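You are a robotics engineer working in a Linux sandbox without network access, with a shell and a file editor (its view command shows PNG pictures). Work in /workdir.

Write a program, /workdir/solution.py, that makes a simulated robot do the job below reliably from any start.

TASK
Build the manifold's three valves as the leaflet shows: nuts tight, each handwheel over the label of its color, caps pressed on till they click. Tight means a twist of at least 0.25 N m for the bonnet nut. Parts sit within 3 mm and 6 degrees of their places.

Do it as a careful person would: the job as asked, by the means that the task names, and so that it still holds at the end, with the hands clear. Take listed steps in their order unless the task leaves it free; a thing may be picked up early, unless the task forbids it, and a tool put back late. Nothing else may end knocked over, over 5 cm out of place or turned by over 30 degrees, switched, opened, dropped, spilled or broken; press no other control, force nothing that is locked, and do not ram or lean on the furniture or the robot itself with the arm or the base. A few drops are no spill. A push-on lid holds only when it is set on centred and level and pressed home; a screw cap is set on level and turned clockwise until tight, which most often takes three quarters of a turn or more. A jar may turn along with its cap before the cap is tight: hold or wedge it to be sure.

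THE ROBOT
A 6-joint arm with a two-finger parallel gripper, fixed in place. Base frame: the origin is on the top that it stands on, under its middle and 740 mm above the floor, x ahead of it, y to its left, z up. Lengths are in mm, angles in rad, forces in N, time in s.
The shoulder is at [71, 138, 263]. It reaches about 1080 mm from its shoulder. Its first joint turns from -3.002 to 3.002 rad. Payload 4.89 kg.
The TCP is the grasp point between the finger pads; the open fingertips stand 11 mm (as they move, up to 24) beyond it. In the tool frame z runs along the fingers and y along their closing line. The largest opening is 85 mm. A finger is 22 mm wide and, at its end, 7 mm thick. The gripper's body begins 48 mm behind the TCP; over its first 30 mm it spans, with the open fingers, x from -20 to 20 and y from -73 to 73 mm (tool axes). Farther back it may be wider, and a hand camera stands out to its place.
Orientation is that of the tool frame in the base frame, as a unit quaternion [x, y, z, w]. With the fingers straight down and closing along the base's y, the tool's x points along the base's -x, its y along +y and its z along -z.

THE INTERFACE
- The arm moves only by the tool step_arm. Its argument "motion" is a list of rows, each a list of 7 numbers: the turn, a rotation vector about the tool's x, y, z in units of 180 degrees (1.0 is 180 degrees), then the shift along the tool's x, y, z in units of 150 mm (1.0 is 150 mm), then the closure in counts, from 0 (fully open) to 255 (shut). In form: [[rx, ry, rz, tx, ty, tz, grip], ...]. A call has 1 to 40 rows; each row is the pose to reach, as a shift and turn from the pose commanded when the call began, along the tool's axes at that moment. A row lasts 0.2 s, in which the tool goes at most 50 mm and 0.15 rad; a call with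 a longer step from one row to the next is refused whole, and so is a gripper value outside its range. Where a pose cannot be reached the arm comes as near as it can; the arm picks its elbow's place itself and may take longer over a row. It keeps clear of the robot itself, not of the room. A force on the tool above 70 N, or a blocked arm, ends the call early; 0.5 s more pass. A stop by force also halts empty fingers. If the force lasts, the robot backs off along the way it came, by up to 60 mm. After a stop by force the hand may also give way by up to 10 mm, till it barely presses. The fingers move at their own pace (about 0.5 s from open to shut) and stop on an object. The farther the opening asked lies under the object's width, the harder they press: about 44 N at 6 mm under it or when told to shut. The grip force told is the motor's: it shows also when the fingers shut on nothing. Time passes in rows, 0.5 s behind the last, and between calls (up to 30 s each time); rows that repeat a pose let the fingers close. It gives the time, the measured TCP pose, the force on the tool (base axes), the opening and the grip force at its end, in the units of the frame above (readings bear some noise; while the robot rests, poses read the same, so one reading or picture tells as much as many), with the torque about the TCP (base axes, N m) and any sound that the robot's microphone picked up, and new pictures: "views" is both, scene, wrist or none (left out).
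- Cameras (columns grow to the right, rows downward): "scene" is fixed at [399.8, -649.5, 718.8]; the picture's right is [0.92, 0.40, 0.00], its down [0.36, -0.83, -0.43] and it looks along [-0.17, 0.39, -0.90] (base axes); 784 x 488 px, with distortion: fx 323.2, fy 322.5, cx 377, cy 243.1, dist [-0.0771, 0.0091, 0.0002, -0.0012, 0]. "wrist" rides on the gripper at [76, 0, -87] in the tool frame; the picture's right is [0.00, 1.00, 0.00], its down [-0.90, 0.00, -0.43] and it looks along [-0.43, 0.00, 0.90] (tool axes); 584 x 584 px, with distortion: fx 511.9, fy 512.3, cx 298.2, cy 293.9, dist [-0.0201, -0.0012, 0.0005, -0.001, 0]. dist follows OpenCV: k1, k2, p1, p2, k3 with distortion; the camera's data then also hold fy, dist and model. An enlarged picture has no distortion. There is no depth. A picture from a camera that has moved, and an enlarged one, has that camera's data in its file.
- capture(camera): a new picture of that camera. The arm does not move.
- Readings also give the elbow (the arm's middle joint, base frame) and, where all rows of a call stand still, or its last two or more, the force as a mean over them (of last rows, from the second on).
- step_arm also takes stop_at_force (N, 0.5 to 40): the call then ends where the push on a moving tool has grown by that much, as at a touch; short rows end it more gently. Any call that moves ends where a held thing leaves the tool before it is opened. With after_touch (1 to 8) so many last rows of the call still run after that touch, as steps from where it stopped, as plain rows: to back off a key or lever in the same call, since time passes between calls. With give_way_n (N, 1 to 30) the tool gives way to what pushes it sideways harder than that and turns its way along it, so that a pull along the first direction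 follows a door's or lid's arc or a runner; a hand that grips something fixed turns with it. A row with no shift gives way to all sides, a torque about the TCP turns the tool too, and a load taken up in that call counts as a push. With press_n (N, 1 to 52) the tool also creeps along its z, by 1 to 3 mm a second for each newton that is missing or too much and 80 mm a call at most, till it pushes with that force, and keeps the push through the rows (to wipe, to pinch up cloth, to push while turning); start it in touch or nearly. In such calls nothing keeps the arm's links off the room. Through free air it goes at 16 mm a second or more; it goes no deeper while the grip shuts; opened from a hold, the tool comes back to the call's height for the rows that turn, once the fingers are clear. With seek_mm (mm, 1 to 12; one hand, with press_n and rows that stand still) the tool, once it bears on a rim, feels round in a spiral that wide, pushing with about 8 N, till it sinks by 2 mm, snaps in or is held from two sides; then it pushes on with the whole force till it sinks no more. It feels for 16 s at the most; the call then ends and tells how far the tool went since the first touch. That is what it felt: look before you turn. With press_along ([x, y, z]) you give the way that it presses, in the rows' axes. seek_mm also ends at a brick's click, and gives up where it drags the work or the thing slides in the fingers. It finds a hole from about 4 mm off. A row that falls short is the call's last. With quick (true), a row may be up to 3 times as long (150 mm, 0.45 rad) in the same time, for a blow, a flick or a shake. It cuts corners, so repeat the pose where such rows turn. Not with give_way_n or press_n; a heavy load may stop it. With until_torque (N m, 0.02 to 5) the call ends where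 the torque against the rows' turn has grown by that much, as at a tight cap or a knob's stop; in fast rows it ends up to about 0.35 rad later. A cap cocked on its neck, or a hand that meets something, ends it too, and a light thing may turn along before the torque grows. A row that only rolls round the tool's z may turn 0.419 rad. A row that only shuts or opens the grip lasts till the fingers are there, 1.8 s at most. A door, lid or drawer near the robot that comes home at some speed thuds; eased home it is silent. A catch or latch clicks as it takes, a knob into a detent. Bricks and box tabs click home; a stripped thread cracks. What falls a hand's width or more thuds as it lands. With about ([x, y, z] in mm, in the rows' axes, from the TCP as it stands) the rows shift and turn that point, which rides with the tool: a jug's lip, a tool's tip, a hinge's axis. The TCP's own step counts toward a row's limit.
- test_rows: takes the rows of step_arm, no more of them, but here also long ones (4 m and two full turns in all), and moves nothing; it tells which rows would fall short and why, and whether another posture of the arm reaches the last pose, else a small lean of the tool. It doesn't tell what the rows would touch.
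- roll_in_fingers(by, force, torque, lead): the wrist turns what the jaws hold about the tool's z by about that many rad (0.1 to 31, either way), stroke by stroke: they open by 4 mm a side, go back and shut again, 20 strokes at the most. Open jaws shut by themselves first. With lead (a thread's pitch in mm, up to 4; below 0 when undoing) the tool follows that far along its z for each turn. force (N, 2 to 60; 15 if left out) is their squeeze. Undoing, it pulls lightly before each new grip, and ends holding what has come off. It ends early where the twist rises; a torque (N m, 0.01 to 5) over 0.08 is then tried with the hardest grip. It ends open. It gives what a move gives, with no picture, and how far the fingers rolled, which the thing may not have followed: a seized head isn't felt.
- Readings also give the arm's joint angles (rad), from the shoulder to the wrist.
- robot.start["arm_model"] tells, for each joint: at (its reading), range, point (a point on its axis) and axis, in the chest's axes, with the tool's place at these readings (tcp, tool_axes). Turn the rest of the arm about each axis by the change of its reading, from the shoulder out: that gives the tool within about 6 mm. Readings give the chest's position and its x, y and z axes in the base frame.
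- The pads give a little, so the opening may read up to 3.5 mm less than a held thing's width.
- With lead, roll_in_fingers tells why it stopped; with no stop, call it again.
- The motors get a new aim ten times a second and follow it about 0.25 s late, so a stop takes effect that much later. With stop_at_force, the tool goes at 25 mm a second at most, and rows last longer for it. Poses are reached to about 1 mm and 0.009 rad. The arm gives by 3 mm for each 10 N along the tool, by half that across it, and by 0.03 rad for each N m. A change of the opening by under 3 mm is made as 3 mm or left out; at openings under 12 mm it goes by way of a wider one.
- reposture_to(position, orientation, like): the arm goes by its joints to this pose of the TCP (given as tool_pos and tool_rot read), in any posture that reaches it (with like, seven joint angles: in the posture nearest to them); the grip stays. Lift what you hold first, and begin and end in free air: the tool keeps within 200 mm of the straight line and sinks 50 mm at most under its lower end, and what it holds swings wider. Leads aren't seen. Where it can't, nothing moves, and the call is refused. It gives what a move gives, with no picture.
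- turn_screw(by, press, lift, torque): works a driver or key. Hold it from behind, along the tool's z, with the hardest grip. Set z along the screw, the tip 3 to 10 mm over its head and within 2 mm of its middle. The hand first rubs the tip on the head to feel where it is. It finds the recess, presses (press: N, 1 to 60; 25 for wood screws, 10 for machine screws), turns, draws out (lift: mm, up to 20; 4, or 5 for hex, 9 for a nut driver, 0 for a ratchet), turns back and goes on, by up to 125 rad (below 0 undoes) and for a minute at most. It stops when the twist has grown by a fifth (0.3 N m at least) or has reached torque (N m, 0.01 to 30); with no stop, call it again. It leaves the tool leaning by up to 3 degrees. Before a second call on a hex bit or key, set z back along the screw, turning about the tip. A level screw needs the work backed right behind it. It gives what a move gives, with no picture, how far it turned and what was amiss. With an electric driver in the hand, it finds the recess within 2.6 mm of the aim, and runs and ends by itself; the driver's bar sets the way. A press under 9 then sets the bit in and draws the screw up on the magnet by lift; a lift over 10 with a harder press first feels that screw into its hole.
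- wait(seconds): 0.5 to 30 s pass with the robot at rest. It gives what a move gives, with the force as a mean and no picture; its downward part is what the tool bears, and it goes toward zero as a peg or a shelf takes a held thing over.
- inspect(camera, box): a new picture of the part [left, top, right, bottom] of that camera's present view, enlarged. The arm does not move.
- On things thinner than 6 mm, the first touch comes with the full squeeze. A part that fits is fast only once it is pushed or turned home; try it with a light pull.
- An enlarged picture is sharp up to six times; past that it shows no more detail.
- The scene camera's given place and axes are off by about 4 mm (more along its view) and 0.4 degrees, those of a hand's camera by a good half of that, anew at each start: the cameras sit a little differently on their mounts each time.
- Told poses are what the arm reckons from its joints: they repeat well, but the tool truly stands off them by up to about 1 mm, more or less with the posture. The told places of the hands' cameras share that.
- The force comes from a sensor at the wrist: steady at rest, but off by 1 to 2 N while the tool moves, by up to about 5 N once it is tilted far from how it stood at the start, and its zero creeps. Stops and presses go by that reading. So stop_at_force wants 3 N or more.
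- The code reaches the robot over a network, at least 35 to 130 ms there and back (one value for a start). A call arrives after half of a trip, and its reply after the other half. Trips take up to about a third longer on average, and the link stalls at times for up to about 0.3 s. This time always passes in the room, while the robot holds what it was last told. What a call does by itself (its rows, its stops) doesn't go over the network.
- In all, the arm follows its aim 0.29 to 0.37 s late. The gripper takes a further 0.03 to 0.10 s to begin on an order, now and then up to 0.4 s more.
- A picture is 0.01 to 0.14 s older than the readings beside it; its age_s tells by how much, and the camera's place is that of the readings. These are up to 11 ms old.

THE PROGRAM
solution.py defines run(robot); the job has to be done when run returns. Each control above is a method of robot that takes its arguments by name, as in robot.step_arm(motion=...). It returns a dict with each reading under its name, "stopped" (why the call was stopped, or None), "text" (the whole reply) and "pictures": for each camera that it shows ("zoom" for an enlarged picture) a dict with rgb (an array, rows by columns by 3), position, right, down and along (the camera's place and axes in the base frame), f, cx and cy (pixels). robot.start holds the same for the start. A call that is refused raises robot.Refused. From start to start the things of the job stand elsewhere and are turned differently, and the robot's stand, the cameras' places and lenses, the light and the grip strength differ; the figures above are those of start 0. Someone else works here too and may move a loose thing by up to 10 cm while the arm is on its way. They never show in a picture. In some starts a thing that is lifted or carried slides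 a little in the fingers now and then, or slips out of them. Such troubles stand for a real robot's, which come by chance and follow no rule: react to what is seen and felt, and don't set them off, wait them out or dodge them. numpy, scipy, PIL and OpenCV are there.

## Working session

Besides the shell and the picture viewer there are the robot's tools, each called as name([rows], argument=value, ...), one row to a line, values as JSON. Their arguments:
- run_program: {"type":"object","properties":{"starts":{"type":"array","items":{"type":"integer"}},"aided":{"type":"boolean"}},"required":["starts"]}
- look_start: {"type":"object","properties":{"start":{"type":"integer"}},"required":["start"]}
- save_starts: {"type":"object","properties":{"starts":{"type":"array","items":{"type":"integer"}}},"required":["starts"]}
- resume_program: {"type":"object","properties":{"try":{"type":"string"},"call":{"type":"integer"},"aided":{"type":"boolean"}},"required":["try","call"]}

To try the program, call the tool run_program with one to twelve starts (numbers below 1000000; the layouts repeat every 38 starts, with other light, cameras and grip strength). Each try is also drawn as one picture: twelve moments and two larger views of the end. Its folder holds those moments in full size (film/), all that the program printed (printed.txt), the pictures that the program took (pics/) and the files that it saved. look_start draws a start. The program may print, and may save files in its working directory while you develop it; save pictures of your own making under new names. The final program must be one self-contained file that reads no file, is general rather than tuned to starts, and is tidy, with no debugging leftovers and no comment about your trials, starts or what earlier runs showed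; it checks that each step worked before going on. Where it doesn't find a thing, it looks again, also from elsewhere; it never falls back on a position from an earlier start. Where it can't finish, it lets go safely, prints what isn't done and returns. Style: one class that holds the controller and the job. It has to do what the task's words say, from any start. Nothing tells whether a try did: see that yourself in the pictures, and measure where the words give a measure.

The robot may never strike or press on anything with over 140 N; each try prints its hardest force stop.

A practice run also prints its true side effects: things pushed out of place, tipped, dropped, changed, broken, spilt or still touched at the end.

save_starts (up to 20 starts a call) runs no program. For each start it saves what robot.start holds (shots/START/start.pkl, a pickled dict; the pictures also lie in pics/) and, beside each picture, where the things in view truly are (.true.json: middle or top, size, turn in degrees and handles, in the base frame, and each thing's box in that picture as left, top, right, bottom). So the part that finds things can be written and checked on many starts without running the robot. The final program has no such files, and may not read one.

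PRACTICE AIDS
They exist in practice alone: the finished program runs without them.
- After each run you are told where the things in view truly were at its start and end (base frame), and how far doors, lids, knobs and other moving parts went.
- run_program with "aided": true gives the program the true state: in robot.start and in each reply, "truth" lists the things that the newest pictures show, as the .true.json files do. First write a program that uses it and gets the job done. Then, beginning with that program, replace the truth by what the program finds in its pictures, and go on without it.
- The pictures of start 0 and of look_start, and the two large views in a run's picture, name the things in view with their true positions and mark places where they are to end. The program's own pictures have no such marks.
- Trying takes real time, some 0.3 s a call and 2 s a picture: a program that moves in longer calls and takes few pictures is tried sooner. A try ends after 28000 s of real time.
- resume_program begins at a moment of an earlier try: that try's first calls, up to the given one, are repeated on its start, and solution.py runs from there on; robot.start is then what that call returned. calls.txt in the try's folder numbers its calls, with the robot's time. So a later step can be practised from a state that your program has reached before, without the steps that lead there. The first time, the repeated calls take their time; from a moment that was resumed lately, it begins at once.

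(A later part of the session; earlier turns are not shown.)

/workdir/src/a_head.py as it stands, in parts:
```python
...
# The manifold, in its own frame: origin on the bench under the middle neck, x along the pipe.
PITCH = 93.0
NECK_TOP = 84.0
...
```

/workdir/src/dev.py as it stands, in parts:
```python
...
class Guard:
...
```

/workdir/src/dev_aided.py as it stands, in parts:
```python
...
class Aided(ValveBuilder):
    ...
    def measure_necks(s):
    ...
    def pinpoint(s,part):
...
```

```bash
cd /workdir && cat src/c_cam.py src/d_fit.py
```

```text
    # ------------------------------------------------------------------ pictures

    def told_place(self, picture):
        axes = np.stack([picture[name] for name in ("right", "down", "along")], -1)
        return self.make_pose(picture["position"], Rotation.from_matrix(axes).as_matrix())

    def shot(self, picture, camera="wrist"):
        """A picture with its camera model. The wrist camera is placed from the tool, as calibrated."""
        lens = np.array([[picture["f"], 0, picture["cx"]], [0, picture.get("fy", picture["f"]), picture["cy"]],
                         [0, 0, 1.0]])
        shot = Record(camera=camera, pose=self.told_place(picture), lens=lens, rgb=picture["rgb"].astype(np.float32),
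                      dist=np.array(picture.get("dist", np.zeros(5)), float), tones=None,
                      opening=self.reading["width"])
        if camera == "wrist":
            shot.tool = self.make_pose(self.reading["tool_pos"], shot.pose[:3, :3] @ self.mount[:3, :3].T)
            shot.pose = shot.tool @ self.camera
        return shot

    def view(self):
        """The wrist camera's picture from where the arm stands."""
        picture = self.reading.get("pictures", {}).get("wrist")
        if picture is None:
            picture = self.robot.capture(camera="wrist")["pictures"]["wrist"]
        return self.shot(picture)

    def close_up(self, point, radius):
        """An enlarged wrist picture of a ball round that point."""
        model = self.shot(self.robot.start["pictures"]["wrist"])
        model.pose = self.pose @ self.camera
        size = model.rgb.shape[0]
        half = np.clip(radius * model.lens[0, 0] / np.linalg.norm(point - model.pose[:3, 3]), 49, size / 2)
        u, v = np.clip(self.project(model, point), half, size - half)
        box = [int(u - half), int(v - half), int(u + half), int(v + half)]
        return self.shot(self.robot.inspect(camera="wrist", box=box)["pictures"]["zoom"])

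    @staticmethod
    def project(shot, points):
        local = (np.asarray(points, float) - shot.pose[:3, 3]) @ shot.pose[:3, :3]
        x, y = np.moveaxis(local[..., :2] / np.maximum(local[..., 2:], 1.0), -1, 0)
        k1, k2, p1, p2, k3 = shot.dist
        r2 = np.minimum(x * x + y * y, 3.0)
        gain = 1 + r2 * (k1 + r2 * (k2 + r2 * k3))
        x, y = x * gain + 2 * p1 * x * y + p2 * (r2 + 2 * x * x), y * gain + p1 * (r2 + 2 * y * y) + 2 * p2 * x * y
        return np.stack([x, y], -1) * np.diag(shot.lens)[:2] + shot.lens[:2, 2]

    @staticmethod
    def at_height(shot, pixels, height):
        flat = cv2.undistortPoints(np.asarray(pixels, float).reshape(-1, 1, 2), shot.lens, shot.dist)[:, 0]
        rays = np.c_[flat, np.ones(len(flat))] @ shot.pose[:3, :3].T
        return shot.pose[:3, 3] + rays * (height - shot.pose[2, 3]) / np.minimum(rays[:, 2:], -0.05)

    def lookup(self, shot, image, points):
        """The image's values where the points show; NaN outside the picture."""
        pixels = self.project(shot, points).astype(np.float32)
        flat = pixels.reshape(-1, 2)
        grid = np.resize(flat, (-(-len(flat) // 1000), 1000, 2))
        values = cv2.remap(image, grid, None, cv2.INTER_LINEAR, borderValue=(np.nan,) * 4)
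        return values.reshape(-1, *image.shape[2:])[:len(flat)].reshape(pixels.shape[:-1] + image.shape[2:])

    def tones(self, shot):
        """Per-pixel likeness (0 to 1) to the materials on the bench, judged against the bench's wood."""
        if shot.tones is None:
            level = np.log(cv2.GaussianBlur(shot.rgb, (0, 0), 0.8) + 5.0)
            warm, cool = level[..., 0] - level[..., 1], level[..., 2] - level[..., 1]
            woody = (warm > 0.03) & (warm < 0.55) & (cool < -0.1) & (cool > -0.75) & (level[..., 1] > 3.2)
            if woody.mean() > 0.25 or shot.camera not in self.wood:
                self.wood[shot.camera] = [np.median(channel[woody]) for channel in (warm, cool, level[..., 1])]
            warm, cool, light = [a - b for a, b in zip((warm, cool, level[..., 1]), self.wood[shot.camera])]
            ramp = self.ramp
            shot.tones = {
                "red": ramp(warm, 0.3, 0.5) * ramp(cool, -0.1, 0.1),
                "green": ramp(-warm, 0.5, 0.7) * ramp(-cool, -0.55, -0.35),
                "blue": ramp(cool, 0.6, 0.8) * ramp(-warm, 0.45, 0.6),
                "brass": ramp(-cool, 0.15, 0.35) * ramp(warm, -0.25, -0.15),
            }
            shot.warm, shot.cool, shot.light = warm, cool, light
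        return shot.tones

    @staticmethod
    def ramp(values, low, high):
        return np.clip((values - low) / (high - low), 0, 1).astype(np.float32)

    # ------------------------------------------------------------------ finding the manifold

    def label_blobs(self, shot):
        blobs = []
        for colour in COLOURS:
            mask = cv2.morphologyEx((self.tones(shot)[colour] > 0.5).astype(np.uint8), cv2.MORPH_CLOSE, np.ones((3, 3)))
            for contour in cv2.findContours(mask, cv2.RETR_EXTERNAL, cv2.CHAIN_APPROX_SIMPLE)[0]:
                if len(contour) >= 4:
                    points = self.at_height(shot, contour[:, 0], LABEL_Z)[:, :2]
                    centre, size, _ = cv2.minAreaRect(points.astype(np.float32))
                    if 22 < max(size) < 100 and 5 < min(size) < 42:
                        blobs.append(np.array(centre))
        return blobs

    def match_manifold(self, shot):
        """The best row of three labels with a brass pipe behind it: (score, frame, colours)."""
        tones = self.tones(shot)
        patch = np.array(list(product(np.linspace(-32, 32, 9), (-9, 9), [LABEL_Z]))) + [0, LABEL_Y, 0]
        labels = np.array([patch + [x, 0, 0] for x in (-PITCH, 0, PITCH)])
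        pipe = np.array(list(product(np.linspace(-130, 130, 27), (-6, 0, 6), [45])))
        best = (0.0, None, None)
        for a, b in permutations(self.label_blobs(shot), 2):
            length = np.linalg.norm(b - a)
            for first, second in ((-1, 1), (-1, 0), (0, 1)):
                if abs(length - (second - first) * PITCH) > 22:
                    continue
                frame = self.make_pose([0, 0, 0], self.turn("z", np.arctan2(*(b - a)[::-1])))
                frame[:2, 3] = (a + b) / 2 - self.apply(frame, [(first + second) * PITCH / 2, LABEL_Y, 0])[:2]
                seen = {colour: np.nan_to_num(self.lookup(shot, tones[colour], self.apply(frame, labels))).mean(1)
                        for colour in COLOURS}
                brass = np.nan_to_num(self.lookup(shot, tones["brass"], self.apply(frame, pipe))).mean()
                for order in permutations(COLOURS):
                    score = np.mean([seen[colour][i] for i, colour in enumerate(order)]) * min(1.0, brass / 0.6)
                    if score > best[0]:
                        best = (score, frame, order)
        return best

    def look_at(self, point, distance=500.0):
        """Takes a wrist picture that has the point near its middle; None if the arm can't get there."""
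        yaw, lean, away = np.array(list(product(np.radians(np.arange(0, 360, 15)), np.radians([-12, 0, 12, 25, 45, 62]),
                                                (distance, 0.85 * distance)))).T
        axes = self.tool_axes(yaw, lean)
        sight = axes @ self.camera[:3, 2]
        camera = point - sight * away[:, None]
        postures = self.posture(self.make_pose(camera - axes @ self.camera[:3, 3], axes), False)
        gaps = self.clearance(postures, self.opening)
        line = point - sight[:, None] * away[:, None, None] * np.linspace(0.25, 1, 12)[:, None]
        hidden = np.min([self.distance(line, block).min(1) for block in self.obstacles(self.parts + self.valves)], 0)
        cost = (2 * (40 - gaps) + np.clip(40 - hidden, 0, None) + 120 * (1 + sight[:, 2]) + 0.1 * (distance - away)
                + 0.03 * np.linalg.norm((postures - self.posture(self.pose)) * METRIC, axis=1))
        for index in [index for index in np.argsort(cost) if gaps[index] > 15][:3]:
            if self.travel(postures[index], views="wrist"):
                return self.view()
        return None

    def find_manifold(self):
        score, frame, _ = self.match_manifold(self.shot(self.robot.start["pictures"]["scene"], "scene"))
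        hints = [frame[:3, 3]] if score > 0.25 else []
        facing = self.posture(self.pose)[0]
        sweep = sorted(np.radians(np.arange(-90, 91, 36)), key=lambda azimuth: abs(azimuth - facing))
        hints += [self.base + self.apply(self.make_pose([0, 0, 0], self.turn("z", a)), [480, 0, 0]) for a in sweep]
        for hint in hints:
            for _ in range(2):
                shot = self.look_at(hint)
                if shot is None:
                    break
                score, frame, colours = self.match_manifold(shot)
                if score > 0.7:
                    self.set_manifold(frame, colours)
                    return shot
                if score < 0.25:
                    break
                hint = frame[:3, 3]
        raise RuntimeError("the manifold was not found")

    def set_manifold(self, frame, colours):
        self.frame = frame
        self.valves = [Record(colour=colour, neck=self.on_manifold(x, 0, NECK_TOP), outline=[(19, NECK_TOP)], done=[])
                       for x, colour in zip((-PITCH, 0, PITCH), colours)]
        axes = frame[:3, :3]
        self.furniture = [self.block(self.on_manifold(0, 0, 7), [160, 62, 7], 0, axes),
                          self.block(self.on_manifold(5, 0, 32), [168, 22, 32], 0, axes),
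                          self.block(self.on_manifold(0, 22, 28), [PITCH + 8, 22, 28], 0, axes)]

    # ------------------------------------------------------------------ fitting outlines to pictures

    @staticmethod
    def edges(shot, blur):
        """The picture's edges as a field of doubled angles; faint and strong edges count nearly alike."""
        level = np.log(cv2.GaussianBlur(shot.rgb, (0, 0), blur) + 10)
        dx, dy = (cv2.Sobel(level, cv2.CV_32F, *order) * blur / 8 for order in ((1, 0), (0, 1)))
        xx, yy, xy = ((a * b).sum(2) for a, b in ((dx, dx), (dy, dy), (dx, dy)))
        strength = np.sqrt(xx + yy) + 1e-6
        peak = cv2.dilate(strength, np.ones((2 * int(1.3 * blur + 0.5) + 1,) * 2))
        return np.stack([xx - yy, 2 * xy], -1) / (strength * (peak + 0.03))[..., None]

    def matcher(self, shot, lines, pose, blur):
        """A function that scores (up to 1) how well lines, [point, tangent] each, show at poses near this one."""
        points = self.apply(pose, lines[:, 0])
        tangent = self.project(shot, points + lines[:, 1] @ pose[:3, :3].T) - self.project(shot, points)
        angle = 2 * np.arctan2(tangent[:, 1], tangent[:, 0])
        wanted = -np.stack([np.cos(angle), np.sin(angle)], -1)
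        scale = shot.lens[0, 0] / np.linalg.norm(pose[:3, 3] - shot.pose[:3, 3])
        field = self.edges(shot, max(0.9, blur * scale))

        def score(poses):
            placed = lines[:, 0] @ np.swapaxes(poses[:, :3, :3], 1, 2) + poses[:, None, :3, 3]
            return np.nan_to_num(self.lookup(shot, field, placed) * wanted).sum(-1).mean(-1)

        return score

    @staticmethod
    def grid(spans, counts):
        return np.array(list(product(*[np.linspace(-span, span, count) for span, count in zip(spans, counts)])))

    def climb(self, score, start, steps, rounds=5):
        """The nearby top of a function that scores many parameter sets at once: (parameters, score)."""
        best, pattern = np.array(start, float), self.grid(steps, [5] * len(steps))
        for shrink in 0.6 ** np.arange(rounds):
            scores = score(best + shrink * pattern)
            best = best + shrink * pattern[scores.argmax()]
        return best, scores.max()

    def ring_lines(self, radius, height, count):
        points = self.circle(radius, height, count)
        return np.stack([points, np.cross(UP, points) / radius], 1)

    # ------------------------------------------------------------------ necks and camera calibration

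    def find_neck(self, shot, guess):
        """The middle of a neck's top ring as this one picture shows it, or None."""
        lines = np.vstack([self.ring_lines(radius, 0.0, 60) for radius in NECK_RINGS])
        score = self.matcher(shot, lines, self.make_pose(guess), 0.4)
        tried = guess + self.grid((11, 11, 0), (56, 56, 1))
        start = tried[score(self.make_pose(tried)).argmax()]
        score = self.matcher(shot, lines, self.make_pose(start), 0.2)
        sight = (start - shot.pose[:3, 3]) / np.linalg.norm(start - shot.pose[:3, 3])
        axes = np.array([shot.pose[:3, 0], shot.pose[:3, 1], sight])
        shift, quality = self.climb(lambda shifts: score(self.make_pose(start + shifts @ axes)), [0, 0, 0], (0.5, 0.5, 4), 7)
        return start + shift @ axes if quality > 0.4 else None

    def measure_necks(self):
        """Rolls the hand over each neck; the necks' seeming motion tells how the camera really sits."""
        sightings = []
        plan = [(1, 200, -1.55), (1, 200, 1.55), (1, 120, 1.55), (1, 120, -1.55),
                (0, 120, -1.55), (0, 120, 1.55), (2, 120, 1.55), (2, 120, -1.55)]
        self.opening = 85.0
        for index, height, roll in plan:
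            neck = self.valves[index].neck
            for posture in self.upright_postures([*neck[:2], height], roll):
                if self.travel(posture):
                    self.line(self.links(posture).pose, rest=1)
                    shot = self.close_up(neck, 27)
                    seen = self.find_neck(shot, neck)
                    if seen is not None:
                        sightings.append((index, shot.tool, self.apply(np.linalg.inv(shot.pose), seen)))
                    break
        self.calibrate(sightings)

    def upright_postures(self, position, roll):
        """Free postures with the fingers straight down at that point, nearest to that roll first."""
        poses = self.make_pose(position, self.tool_axes(np.radians(np.arange(0, 360, 20))))
        postures = self.posture(np.concatenate([poses, poses]), np.repeat([False, True], len(poses)))
        flipped, gaps = postures[:, 4] > np.pi / 2, self.clearance(postures, self.opening)
        turned = np.abs(np.angle(np.exp(1j * (postures[:, 5] + np.pi * flipped - roll))))
        return [postures[index] for index in np.argsort(turned + 0.8 * flipped) if gaps[index] > 8][:2]

    def calibrate(self, sightings):
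        """Finds the camera's place on the hand and the necks' places that agree with all sightings."""
        if len(sightings) < 5 or len({index for index, _, _ in sightings}) < 3:
            raise RuntimeError("the valves' necks could not be measured")
        guesses = np.array([valve.neck for valve in self.valves])

        def unpack(numbers):
            camera = self.mount @ self.make_pose(numbers[:3], Rotation.from_rotvec(numbers[3:6] / 300).as_matrix())
            return camera, guesses + np.c_[numbers[7:].reshape(3, 2), np.full(3, numbers[6])]

        def misfit(numbers):
            camera, necks = unpack(numbers)
            errors = [numbers[:7] / [2, 2, 3, 1.2, 1.2, 1.2, 0.7]]
            for index, tool, seen in sightings:
                local = self.apply(np.linalg.inv(tool @ camera), necks[index])
                errors.append((local[:2] * seen[2] / local[2] - seen[:2]) / 0.15)
                errors.append([(local[2] - seen[2]) / (0.005 * seen[2])])
            return np.concatenate(errors)

        result = least_squares(misfit, np.zeros(13), loss="soft_l1", f_scale=2.0)
        self.note("calibration", result.x, result.fun[7:])
        self.camera, necks = unpack(result.x)
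        along = necks[2] - necks[0]
        frame = self.make_pose([*necks[1, :2], 0.0], self.turn("z", np.arctan2(along[1], along[0])))
        self.frame = frame
        for valve, neck in zip(self.valves, necks):
            valve.neck = neck
```

```bash
cd /workdir && cat src/f_job.py src/dev.py src/dev_aided.py src/r_collect.py; cat mk.py off.py t2.py
```

```text
    # ------------------------------------------------------------------ picking

    def best_stations(self, poses, awkward, opening, ignore, retreats):
        """Yields (posture, pose, retreat): the easiest of the poses, each with a posture a straight retreat away.

        A retreat is (mm along the fingers, mm upward); the later ones are for tight places.
        """
        flipped = np.repeat([False, True], len(poses))
        poses = np.concatenate([poses, poses])
        postures = self.posture(poses, flipped)
        gaps = self.clearance(postures, opening, ignore)
        moved = np.abs(postures[:, 5] - self.posture(self.pose)[5])
        cost = (np.tile(awkward, 2) + 30 * flipped + 25 * (flipped != self.flipped) + 3 * moved + 3 * np.abs(postures[:, 5])
                + np.clip(25 + np.hypot(postures[:, 1], postures[:, 2]) - self.longest, 0, None))
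        best = [index for index in np.argsort(cost + self.tightness(gaps))[:300] if gaps[index] > 1]
        if not best:
            return
        along, up = np.array(retreats, float).T[..., None, None]
        shifts = up * UP - along * poses[best, :3, 2]
        stages = np.array([self.posture(self.make_pose(poses[best, :3, 3] + part * shifts, poses[best, :3, :3]),
                                        flipped[best]) for part in (0.3, 0.6, 1.0)])
        gaps = np.minimum(self.clearance(stages, opening, ignore).min(0), gaps[best])
        gaps[np.abs(stages[2, ..., 5] - postures[best, 5]) > 1] = 0
        cost = cost[best] + self.tightness(gaps) + 8 * np.arange(len(retreats))[:, None]
        for _ in range(8):
            way, index = np.unravel_index(np.argmin(np.where(gaps > 1, cost, np.inf)), cost.shape)
            if gaps[way, index] <= 1:
                return
            yield stages[2, way, index], poses[best[index]], shifts[way, index]
            gaps[np.linalg.norm((stages[2] - stages[2, way, index]) * METRIC, axis=-1) < 70] = 0

    @staticmethod
    def tightness(gaps):
        return 0.8 * np.clip(16 - gaps, 0, None) ** 2

    def upright_grasps(self, part):
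        """Poses whose pads lie on the part's sides, and how awkward each is for its lean."""
        shape = SHAPES[part.kind]
        yaw, lean = np.array(list(product(np.radians(np.arange(0, 360, 5)), np.radians(np.arange(-48, 67, 6))))).T
        axes, slope = self.tool_axes(yaw, lean), np.tan(np.abs(lean))
        inset = np.minimum(11 * np.cos(lean), 2.5 / np.maximum(slope, 1e-6))
        on_pad = np.stack(np.broadcast_arrays(np.sign(lean) * (inset / np.cos(lean) - 11), 0,
                                              self.tip_reach(shape.width)), -1)
        contact = part.pose[:3, 3] + (shape.hold + inset * slope)[:, None] * UP
        poses = self.make_pose(contact - (axes @ on_pad[..., None])[..., 0], axes)
        return poses, 20 * (lean != 0) + 70 * np.abs(lean)

    def hover_over(self, part):
        """Goes to where the part can be seen and gripped; returns the grasp and the way back from it, or None."""
        self.opening = SHAPES[part.kind].width + 15
        for posture, grasp, retreat in self.best_stations(*self.upright_grasps(part), self.opening, [part], RETREATS):
            self.note("station", posture, np.degrees(np.arccos(min(1, -grasp[2, 2]))), retreat)
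            if self.travel(posture, then=[grasp], views="wrist"):
                return grasp, retreat
        return None

    def holding(self):
        return abs(self.reading["width"] - SHAPES[self.held.kind].width) < 5

    def pick(self, part):
        """Takes the part up; says whether it is in the fingers."""
        station = self.hover_over(part)
        if station is None:
            return False
        grasp, retreat = station
        planned = part.pose[:3, 3].copy()
        if not self.pinpoint(part):
            self.look_again(planned)
            return False
        shift = part.pose[:3, 3] - planned
        if np.linalg.norm(shift) > 8:
            return False
        grasp = self.shifted(grasp, shift)
        self.line(self.shifted(grasp, 0.85 * retreat), rest=1)
        if self.line(grasp, step=5, stop_at_force=6):
            self.jaws(0, rest=1)
            self.held = part
            part.in_hand = np.linalg.inv(self.pose) @ part.pose
            part.in_hand[1, 3] = 0.0
            if self.holding() and self.nudge(retreat, step=12) and self.holding():
                return True
            self.held = None
            self.jaws(SHAPES[part.kind].width + 15)
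        self.line(self.shifted(grasp, retreat), step=12)
        self.look_again(planned)
        return False

    def set_down(self):
        """Stands the held part on a free spot of the bench, where it can be gripped anew."""
        part, shape = self.held, SHAPES[self.held.kind]
        spots = self.free_spots()[:6]
        places = self.make_pose(spots[:, None], self.turn("z", np.radians(np.arange(0, 360, 15)))).reshape(-1, 4, 4)
        poses = places @ np.linalg.inv(part.in_hand)
        for posture, pose, retreat in self.best_stations(poses, np.repeat(3.0 * np.arange(len(spots)), 24),
                                                         shape.width + 15, [], [(0, 60)]):
            if self.travel(posture, then=[pose]):
                self.line(self.shifted(pose, 14 * UP), step=15)
                self.line(self.shifted(pose, -6 * UP), step=3, stop_at_force=4)
                part.pose = self.make_pose(self.held_foot() * [1, 1, 0])
                self.jaws(shape.width + 15)
                self.held = None
                self.nudge(retreat, step=15)
                return True
            if not self.holding():
                break
        return False

    def free_spots(self):
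        """Points of the bench in front of the manifold with nothing near, the handiest first."""
        spots = self.on_manifold(*np.array(list(product(np.arange(-240, 241, 30), np.arange(-220, -119, 25)))).T)
        room = np.min([self.distance(spots + 8 * UP, block) for block in self.obstacles()], 0)
        reach = np.linalg.norm((spots - self.base)[:, :2], axis=1)
        cost = np.clip(90 - room, 0, None) + 0.1 * np.abs(reach - 560)
        return spots[np.argsort(cost)]

    # ------------------------------------------------------------------ fitting

    def held_foot(self):
        return (self.pose @ self.held.in_hand)[:3, 3]

    def carrying(self, valve, height, spin):
        """The tool's pose that has the held part upright on the valve's axis, its foot at that height."""
        return self.make_pose([*valve.neck[:2], height], self.turn("z", spin)) @ np.linalg.inv(self.held.in_hand)

    def carry_to(self, valve):
        """Brings the held part over the valve; returns its spin about the upright there, or None."""
        shape = SHAPES[self.held.kind]
        poses = self.carrying(valve, shape.seat, np.radians(np.arange(0, 360, 10)))
        retreats = [(0, shape.entry + 22 - shape.seat)]
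        for posture, pose, _ in self.best_stations(poses, np.zeros(len(poses)), shape.width + 15, [valve], retreats):
            if self.travel(posture, then=[pose]):
                x_axis = (pose @ self.held.in_hand)[:3, 0]
                return np.arctan2(x_axis[1], x_axis[0])
            if not self.holding():
                break
        return None

    def press(self, force, rows=6, **options):
        """Pushes straight down with that force."""
        pose = self.pose
        self.send([pose] * rows, press_n=force, press_along=(-pose[2, :3]).tolist(), **options)

    def set_on(self, valve, spin):
        """Lowers the held part onto the valve; says whether it is far enough on to be let go."""
        shape = SHAPES[self.held.kind]
        self.line(self.carrying(valve, shape.entry + 12, spin), rest=1)
        self.line(self.carrying(valve, shape.entry + 4, spin), rest=1)
        for seek in (0, 2, 4):
            if not self.holding():
                return False
            self.line(self.carrying(valve, shape.seat - 1, spin) if not seek else
                      self.shifted(self.pose, (shape.seat - 1 - self.held_foot()[2]) * UP), step=3, stop_at_force=5)
            self.note("touch", self.held_foot() - valve.neck * [1, 1, 0])
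            if self.held_foot()[2] < shape.on:
                return True
            self.press(shape.push, **({"seek_mm": seek} if seek else {}))
            self.note("pressed", self.held_foot() - valve.neck * [1, 1, 0])
            if self.held_foot()[2] < shape.on:
                return True
        return False

    def over_valve(self, valve, height):
        """The upright pose on the valve's axis that is nearest to the present one."""
        across = self.pose[:3, 1]
        return self.make_pose([*valve.neck[:2], height], self.tool_axes(np.arctan2(across[0], -across[1])))

    def press_home(self, valve, kind, force):
        """Presses on the part with the fingertips; returns how far it then stands over its seat."""
        shape = SHAPES[kind]
        home = shape.seat + shape.face + self.tip_reach(shape.span)
        clear = max(shape.entry + shape.height, 130) + 30
        self.nudge((clear - self.pose[2, 3]) * UP)
        self.opening = shape.span
        self.line(self.over_valve(valve, clear), rest=3)
        self.line(self.over_valve(valve, home + shape.on - shape.seat + 8), step=20, rest=1)
        self.line(self.over_valve(valve, home - 7), step=3, stop_at_force=5)
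        self.note("first touch", self.pose[2, 3] - home)
        self.press(force)
        height = self.pose[2, 3] - home
        self.note("height", kind, height)
        self.line(self.over_valve(valve, clear), rest=1, views="wrist")
        return height

    def screw_down(self, valve):
        shape = SHAPES["nut"]
        self.line(self.over_valve(valve, 84 + self.tip_reach(shape.width)), step=10, rest=1)
        for _ in range(3):
            self.reading = self.robot.roll_in_fingers(by=28, force=20, torque=NUT_TORQUE, lead=1.6)
            self.opening = self.reading["width"]
            if "torque asked" in self.reading["text"]:
                return True
        return False

    def fit(self, part, valve):
        """Puts the held part on the valve and makes it fast; says whether that worked."""
        spin = self.carry_to(valve)
        if spin is None or not self.measure_hold():
            return False
        if not self.set_on(valve, spin):
            return False
        shape = SHAPES[part.kind]
        self.jaws(shape.width + 15)
        self.held = None
        self.parts = [other for other in self.parts if other is not part]
        valve.outline.append((shape.radius, shape.seat + shape.height))
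        if part.kind == "nut":
            self.screw_down(valve)
        self.press_home(valve, part.kind, 50 if part.kind in ("cap", "cartridge") else 20)
        self.close_up(np.r_[valve.neck[:2], 110], 45)
        return True

    def build(self, kind, valve):
        for _ in range(6):
            parts = [part for part in self.parts if part.kind == kind and part.colour in (None, valve.colour)]
            if not parts:
                self.survey()
                continue
            part = min(parts, key=lambda part: np.linalg.norm(part.pose[:3, 3] - valve.neck))
            self.note("pick", kind, part.pose[:3, 3])
            if self.pick(part):
                if part.in_hand[2, 2] > -np.cos(0.45):
                    if not self.set_down():
                        self.trouble(part, valve)
                    continue
                if self.fit(part, valve):
                    return
                self.trouble(part, valve)
        raise RuntimeError(f"the {kind} of the {valve.colour} valve could not be fitted")

    def run(self):
        self.find_manifold()
        self.survey()
        self.measure_necks()
        for kind in SHAPES:
            for valve in self.valves:
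                self.build(kind, valve)
        self.look_at(self.frame[:3, 3], 450)

import time as _time, pickle as _pickle
class Guard:
    def __init__(s,robot,calls=1500,secs=3000,log=True):
        s._r=robot; s._n=calls; s._t=_time.time()+secs; s._i=0; s._log=open('log.txt','w'); s.truth=None
        s._log.write('# '+repr({k:robot.start[k] for k in ('tool_pos','tool_rot','width','joint angles','chest position','arm_model')})+'\n')
    def __getattr__(s,k):
        v=getattr(s._r,k)
        if k in('start','Refused'): return v
        def f(**kw):
            s._n-=1; s._i+=1
            if s._n<0 or _time.time()>s._t: raise SystemExit('budget')
            r=v(**kw)
            skip=('time_s','tool_pos','tool_rot','force','moment','width','finger_force','joint angles','elbow','chest position','chest axes',"joints allow a turn about the tool's z of",'mean force')
            a={x:(len(y) if x=='motion' else y) for x,y in kw.items()}
            s._log.write('%d %s %s %s %s\n'%(s._i,k,a,' '.join(str(r[x]) for x in ('time_s','tool_pos','force','moment','width','finger_force') if x in r),'|'.join(l for l in r['text'].split('\n') if l.split(':')[0] not in skip)[:300])); s._log.flush()
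            if r.get('truth') is not None and r.get('pictures'):
                s.truth=r['truth']
                with open('truth.pkl','ab') as o: _pickle.dump((s._i,r['truth']),o)
            return r
        return f
    def note(s,*a):
        s._log.write('# '+' '.join(str(np.round(x,2).tolist()) if isinstance(x,(np.ndarray,float)) else str(x) for x in a)+'\n'); s._log.flush()

KIND={'valve cartridge':'cartridge','bonnet nut':'nut','chrome cover':'cover','stem cap':'cap'}
class Aided(ValveBuilder):
    def note(s,*a): s.robot.note(*a)
    def truths(s):
        out=[]
        for t in s.robot.truth or []:
            n=t['name']; k='wheel' if 'handwheel' in n else KIND.get(n)
            if k and t['centre'][2]<60:
                out.append(Record(kind=k,colour=n.split()[0] if k=='wheel' else None,pose=s.make_pose([*t['centre'][:2],0.0]),tilt=t['tilt']))
        return out
    def merge(s):
        for t in s.robot.truth or []:
            if t['name']=='leaflet' and abs(s.in_manifold_frame(t['centre'])[0])<250: s.furniture[s.leaf:]=s.tent(s.make_pose([*t['centre'][:2],0],s.turn('z',np.radians(t['yaw']))))
        for p in s.truths():
            if not any(q.kind==p.kind and np.linalg.norm(q.pose[:3,3]-p.pose[:3,3])<15 for q in s.parts): s.parts.append(p)
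    def set_manifold(s,frame,colours):
        super().set_manifold(frame,colours)
        axes=frame[:3,:3]
        s.furniture+=[s.block(s.on_manifold(0,440,500),[1500,50,500],0,axes),s.block(s.on_manifold(0,425,700),[1500,50,360],0,axes),
                      s.block(s.on_manifold(-220,44,9),[24,87,9],0,axes),s.column(s.on_manifold(465,36),88,35),s.block(s.on_manifold(-680,0,500),[50,1000,500],0,axes)]
        s.furniture+=s.tent(s.make_pose(s.on_manifold(690,269,0),axes))
        s.leaf=len(s.furniture)
        s.furniture+=s.tent(s.make_pose(s.on_manifold(0,269,0),axes))
    def tent(s,pose):
        out=[]
        for (y0,z0),(y1,z1) in (((-96,0),(52,267)),((96,0),(52,267))):
            a=np.arctan2(z1-z0,y1-y0)
            out.append(s.block(s.apply(pose,[0,(y0+y1)/2,(z0+z1)/2]),[211,np.hypot(y1-y0,z1-z0)/2,2],0,pose[:3,:3]@s.turn('x',a)))
        return out
    def survey(s):
        for x,y in ((260,-150),(320,190),(0,130),(-320,170),(-300,-130),(-20,-140)):
            shot=s.look_at(s.on_manifold(x,y))
            s.note('survey',x,y,shot is not None,s.posture(s.pose))
            if shot is not None: s.merge()
        print('parts',len(s.parts))
    def measure_necks(s):
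        s.opening=85
        for v,plan in ((s.valves[1],((200,-1.6),(200,1.55),(120,1.55),(120,0),(120,-1.6))),(s.valves[0],((120,-1.6),(120,1.55))),(s.valves[2],((120,1.55),(120,-1.6)))):
            for z,roll in plan:
                p=s.posture(s.make_pose([*v.neck[:2],z],s.tool_axes(0)),False); p[5]=roll
                goal=s.links(p).pose
                ok=s.travel(p)
                if not ok: continue
                s.line(goal,rest=2)
                s.note('calib',v.neck,z,roll,ok,s.reading['tool_rot'])
                s.close_up(v.neck,26)
            s.nudge(40*UP)
        s.true_necks()
    def true_necks(s):
        pass
    def pinpoint(s,part):
        s.note('hover',part.kind,s.reading['tool_rot'])
        s.close_up(part.pose[:3,3]+SHAPES[part.kind].height/2*UP,45)
        c=[p for p in s.truths() if p.kind==part.kind and p.colour==part.colour and np.linalg.norm(p.pose[:3,3]-part.pose[:3,3])<20]
        if not c:
            print('MOVED',part.kind,part.pose[:3,3]); s.parts=[p for p in s.parts if p is not part]; return False
        part.pose=c[0].pose
        if c[0].tilt>10: raise RuntimeError('tilted')
        return True
    def look_again(s,point):
        s.look_at(point,430); s.merge()
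    def measure_hold(s):
        s.line(s.pose,rest=1)
        s.note('hold',s.held.kind,s.held.in_hand[:3,3],s.reading['tool_rot'])
        s.close_up(s.held_foot()+SHAPES[s.held.kind].height/2*UP,45)
        c=[t for t in s.robot.truth if t['centre'][2]>70 and np.linalg.norm(np.array(t['centre'])-s.held_foot()-SHAPES[s.held.kind].height/2*UP)<15]
        s.note('true hold',[(t['name'],np.round(np.array(t['centre'])-s.held_foot()-SHAPES[s.held.kind].height/2*UP,1).tolist(),t['tilt']) for t in c])
        return s.holding()
    def trouble(s,part,valve):
        s.robot.capture(camera='wrist'); s.robot.capture(camera='scene')
        print('TROUBLE',part.kind,s.reading['text']); print(s.robot.truth)
        raise RuntimeError('trouble')

def run(robot):
    b=Aided(Guard(robot,300,900))
    b.find_manifold(); b.note('frame',b.frame[:2,3],np.degrees(np.arctan2(b.frame[1,0],b.frame[0,0])),[v.colour for v in b.valves])
    b.survey(); b.measure_necks()
import sys
files=sys.argv[1].split(',')
s=''.join(open('src/%s.py'%f).read() for f in files)
open('solution.py','w').write(s)
compile(s,'solution.py','exec')
import sys,numpy as np,pickle
def source(files): return ''.join(open('/workdir/src/%s.py'%f).read() for f in files.split(','))
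from lib import load
class R:
    def note(s,*a): pass
LAY=pickle.load(open('/workdir/lay.pkl','rb'))
import json,re,glob,ast,os
from lib import loadpic
def events(d):
    """log lines joined with pictures: list of dict(kind, notes, pos, pic, truth)"""
    pics=sorted(glob.glob(d+'/pics/*.png')); pics=[p for p in pics if not os.path.basename(p).startswith('000_')]
    tr={}
    if os.path.exists(d+'/truth.pkl'):
        with open(d+'/truth.pkl','rb') as f:
            while True:
                try: i,t=pickle.load(f); tr[i]=t
                except EOFError: break
    out=[]; notes=[]; pos=None; width=None
    for l in open(d+'/log.txt'):
        if l[0]=='#': notes.append(l[2:].strip()); continue
        i=int(l.split()[0])
        m=re.search(r'\} [\d.]+ (\[.*?\]) \[.*?\] \[.*?\] ([\d.]+)',l)
        if m: pos=np.array(ast.literal_eval(m.group(1))); width=float(m.group(2))
        if 'inspect' in l or "'views'" in l or 'capture' in l:
            if not pics: break
            out.append(dict(i=i,notes=notes,pos=pos,width=width,fn=pics.pop(0),truth=tr.get(i))); notes=[]
    return out
def start_of(d):
    s=int(d.rstrip('/').split('start')[1])
    st=dict(load(0)[0]); 
    if s<28: return load(s)[0]
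    st['pictures']={'wrist':loadpic(d+'/pics/000_wrist.png'),'scene':loadpic(d+'/pics/000_scene.png')}
    l=open(d+'/log.txt').readline(); st.update(ast.literal_eval(l[2:]))
    return st
def shot_of(b,e):
    b.reading=dict(b.reading,tool_pos=e['pos'],width=e['width']); return b.shot(loadpic(e['fn']))
from off import *
exec(source('a_head,b_arm,c_cam,f_job,dev_aided'))
def setup(s,cls=None):
    d,t=load(s); r=R(); r.start=d; r.truth=t; b=(cls or Aided)(r)
    c,yaw,_=LAY[s]; f=b.make_pose([c[0],c[1],0],b.turn('z',yaw)); f[:3,3]=b.apply(f,[0,44,0])
    b.set_manifold(f,COLOURS); b.merge(); return b
if __name__=='__main__':
  for s in [x for x in range(28) if x!=26]:
    b=setup(s); out=[]
    for p in b.parts:
        poses,awk=b.upright_grasps(p); op=SHAPES[p.kind].width+15
        st=[b.backed(poses,d) for d in (75,45,20,0)]
        idx=b.best_poses(st,op,[p],awk)
        m=b.in_manifold_frame(p.pose[:3,3])[:2].round()
        if not idx: out.append(f'{p.kind}{p.pose[:2,3]} m{m} NONE'); continue
        i=idx[0]; po=b.posture(poses[i]); lean=np.degrees(np.arccos(min(1,-poses[i][2,2]))); gap=b.clearance(b.posture(np.array([x[i] for x in st])),op,[p]).min()
        if lean>42 or gap<6: out.append(f'{p.kind}{p.pose[:2,3]} lean{lean:.0f} az{po[0]:.2f} gap{gap:.0f}')
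    print(s,'; '.join(out))
```

```bash
cd /workdir && sed -i 's/^PITCH = 93.0/PITCH = 95.0/' src/a_head.py && python3 - <<'E'
s=open('src/dev_aided.py').read()
a=s.index("    def measure_necks(s):"); b=s.index("    def pinpoint(s,part):")
s=s[:a]+s[b:]
open('src/dev_aided.py','w').write(s)
E
cat > src/r_aided.py <<'E'

def run(robot):
    b=Aided(Guard(robot,700,3000))
    try:
        b.run()
    except RuntimeError as e:
        print('FAILED',e)
E
python3 mk.py a_head,b_arm,c_cam,d_fit,f_job,dev,dev_aided,r_aided; cat t5.py; cat lib.py; ls runs | tail -20
```

```text
from off import *
exec(source('a_head,b_arm,c_cam,d_fit'))
class B(ValveBuilder):
    def note(s,*a): print('  ',a[0],a[1].round(1).tolist(),'\n    rms',np.sqrt((a[2].reshape(-1,3)**2).mean(0)).round(1),a[2].reshape(-1,3)[:,2].round(1))
for d in sorted(glob.glob('runs/015_*')):
    r=R(); r.start=start_of(d); b=B(r); ev=events(d); print(d)
    n=[x for e in ev for x in e['notes'] if x.startswith('frame')][0]; xy=ast.literal_eval(n[6:n.index(']')+1]); yaw=float(n[n.index(']')+1:].split()[0])
    b.set_manifold(b.make_pose([*xy,0],b.turn('z',np.radians(yaw))),COLOURS); S=[]
    for e in ev:
        if 'zoom' not in e['fn']: continue
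        sh=shot_of(b,e); i=int(np.argmin([np.linalg.norm(v.neck[:2]-e['pos'][:2]) for v in b.valves]))
        seen=b.find_neck(sh,b.valves[i].neck)
        if seen is None: print('miss',e['fn']); continue
        S.append((i,sh.tool,b.apply(np.linalg.inv(sh.pose),seen)))
    b.calibrate(S); N=np.array([v.neck for v in b.valves]); print('    ',N[1].round(2),np.linalg.norm(np.diff(N,axis=0),axis=1).round(2),(N[0]+N[2]-2*N[1]).round(2))
import pickle,json,numpy as np,cv2
from PIL import Image
def load(s):
    d=pickle.load(open(f'shots/{s}/start.pkl','rb'))
    t=json.load(open(f'shots/{s}/pics/000_scene.true.json'))['things']
    t2=json.load(open(f'shots/{s}/pics/000_wrist.true.json'))['things']
    for x in t2:
        if not any(x['centre']==y['centre'] for y in t): t.append(x)
    return d,t
def loadpic(fn):
    p=json.load(open(fn[:-4]+'.json'))
    p={k:(np.array(v) if isinstance(v,list) else v) for k,v in p.items()}
    p['rgb']=np.array(Image.open(fn).convert('RGB'))
    return p
def project(p,P):
    P=np.asarray(P,float); d=P-p['position']
    z=d@p['along']; x=d@p['right']/z; y=d@p['down']/z
    if 'dist' in p:
        k1,k2,p1,p2,k3=p['dist']; r2=x*x+y*y; g=1+r2*(k1+r2*(k2+r2*k3))
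        x,y=x*g+2*p1*x*y+p2*(r2+2*x*x), y*g+p1*(r2+2*y*y)+2*p2*x*y
    return np.stack([p['f']*x+p['cx'],p.get('fy',p['f'])*y+p['cy']],-1)
def ray(p,uv):
    uv=np.asarray(uv,float).reshape(-1,1,2)
    K=np.array([[p['f'],0,p['cx']],[0,p.get('fy',p['f']),p['cy']],[0,0,1]])
    n=cv2.undistortPoints(uv,K,np.array(p.get('dist',np.zeros(5)),float)).reshape(-1,2)
    return n[:,:1]*p['right']+n[:,1:]*p['down']+p['along']
def onplane(p,uv,z):
    r=ray(p,uv); return p['position']+r*((z-p['position'][2])/r[:,2:])
def ortho(p,c,half,res,z,yaw=0):
    a=np.arange(-half[0],half[0]+1e-6,res); b=np.arange(half[1],-half[1]-1e-6,-res)
    A,B=np.meshgrid(a,b); cs,sn=np.cos(yaw),np.sin(yaw)
    P=np.stack([c[0]+cs*A-sn*B,c[1]+sn*A+cs*B,np.full_like(A,z)],-1)
    uv=project(p,P).astype(np.float32)
    return cv2.remap(p['rgb'],uv[...,0],uv[...,1],cv2.INTER_CUBIC)
004_start13
005_start13
006_start13
007_start13
008_start13
009_start13
010_start13
011_start0
011_start13
012_start0
013_start0
014_start0
015_start10
015_start14
015_start17
015_start18
015_start21
015_start23
015_start26
015_start6
```

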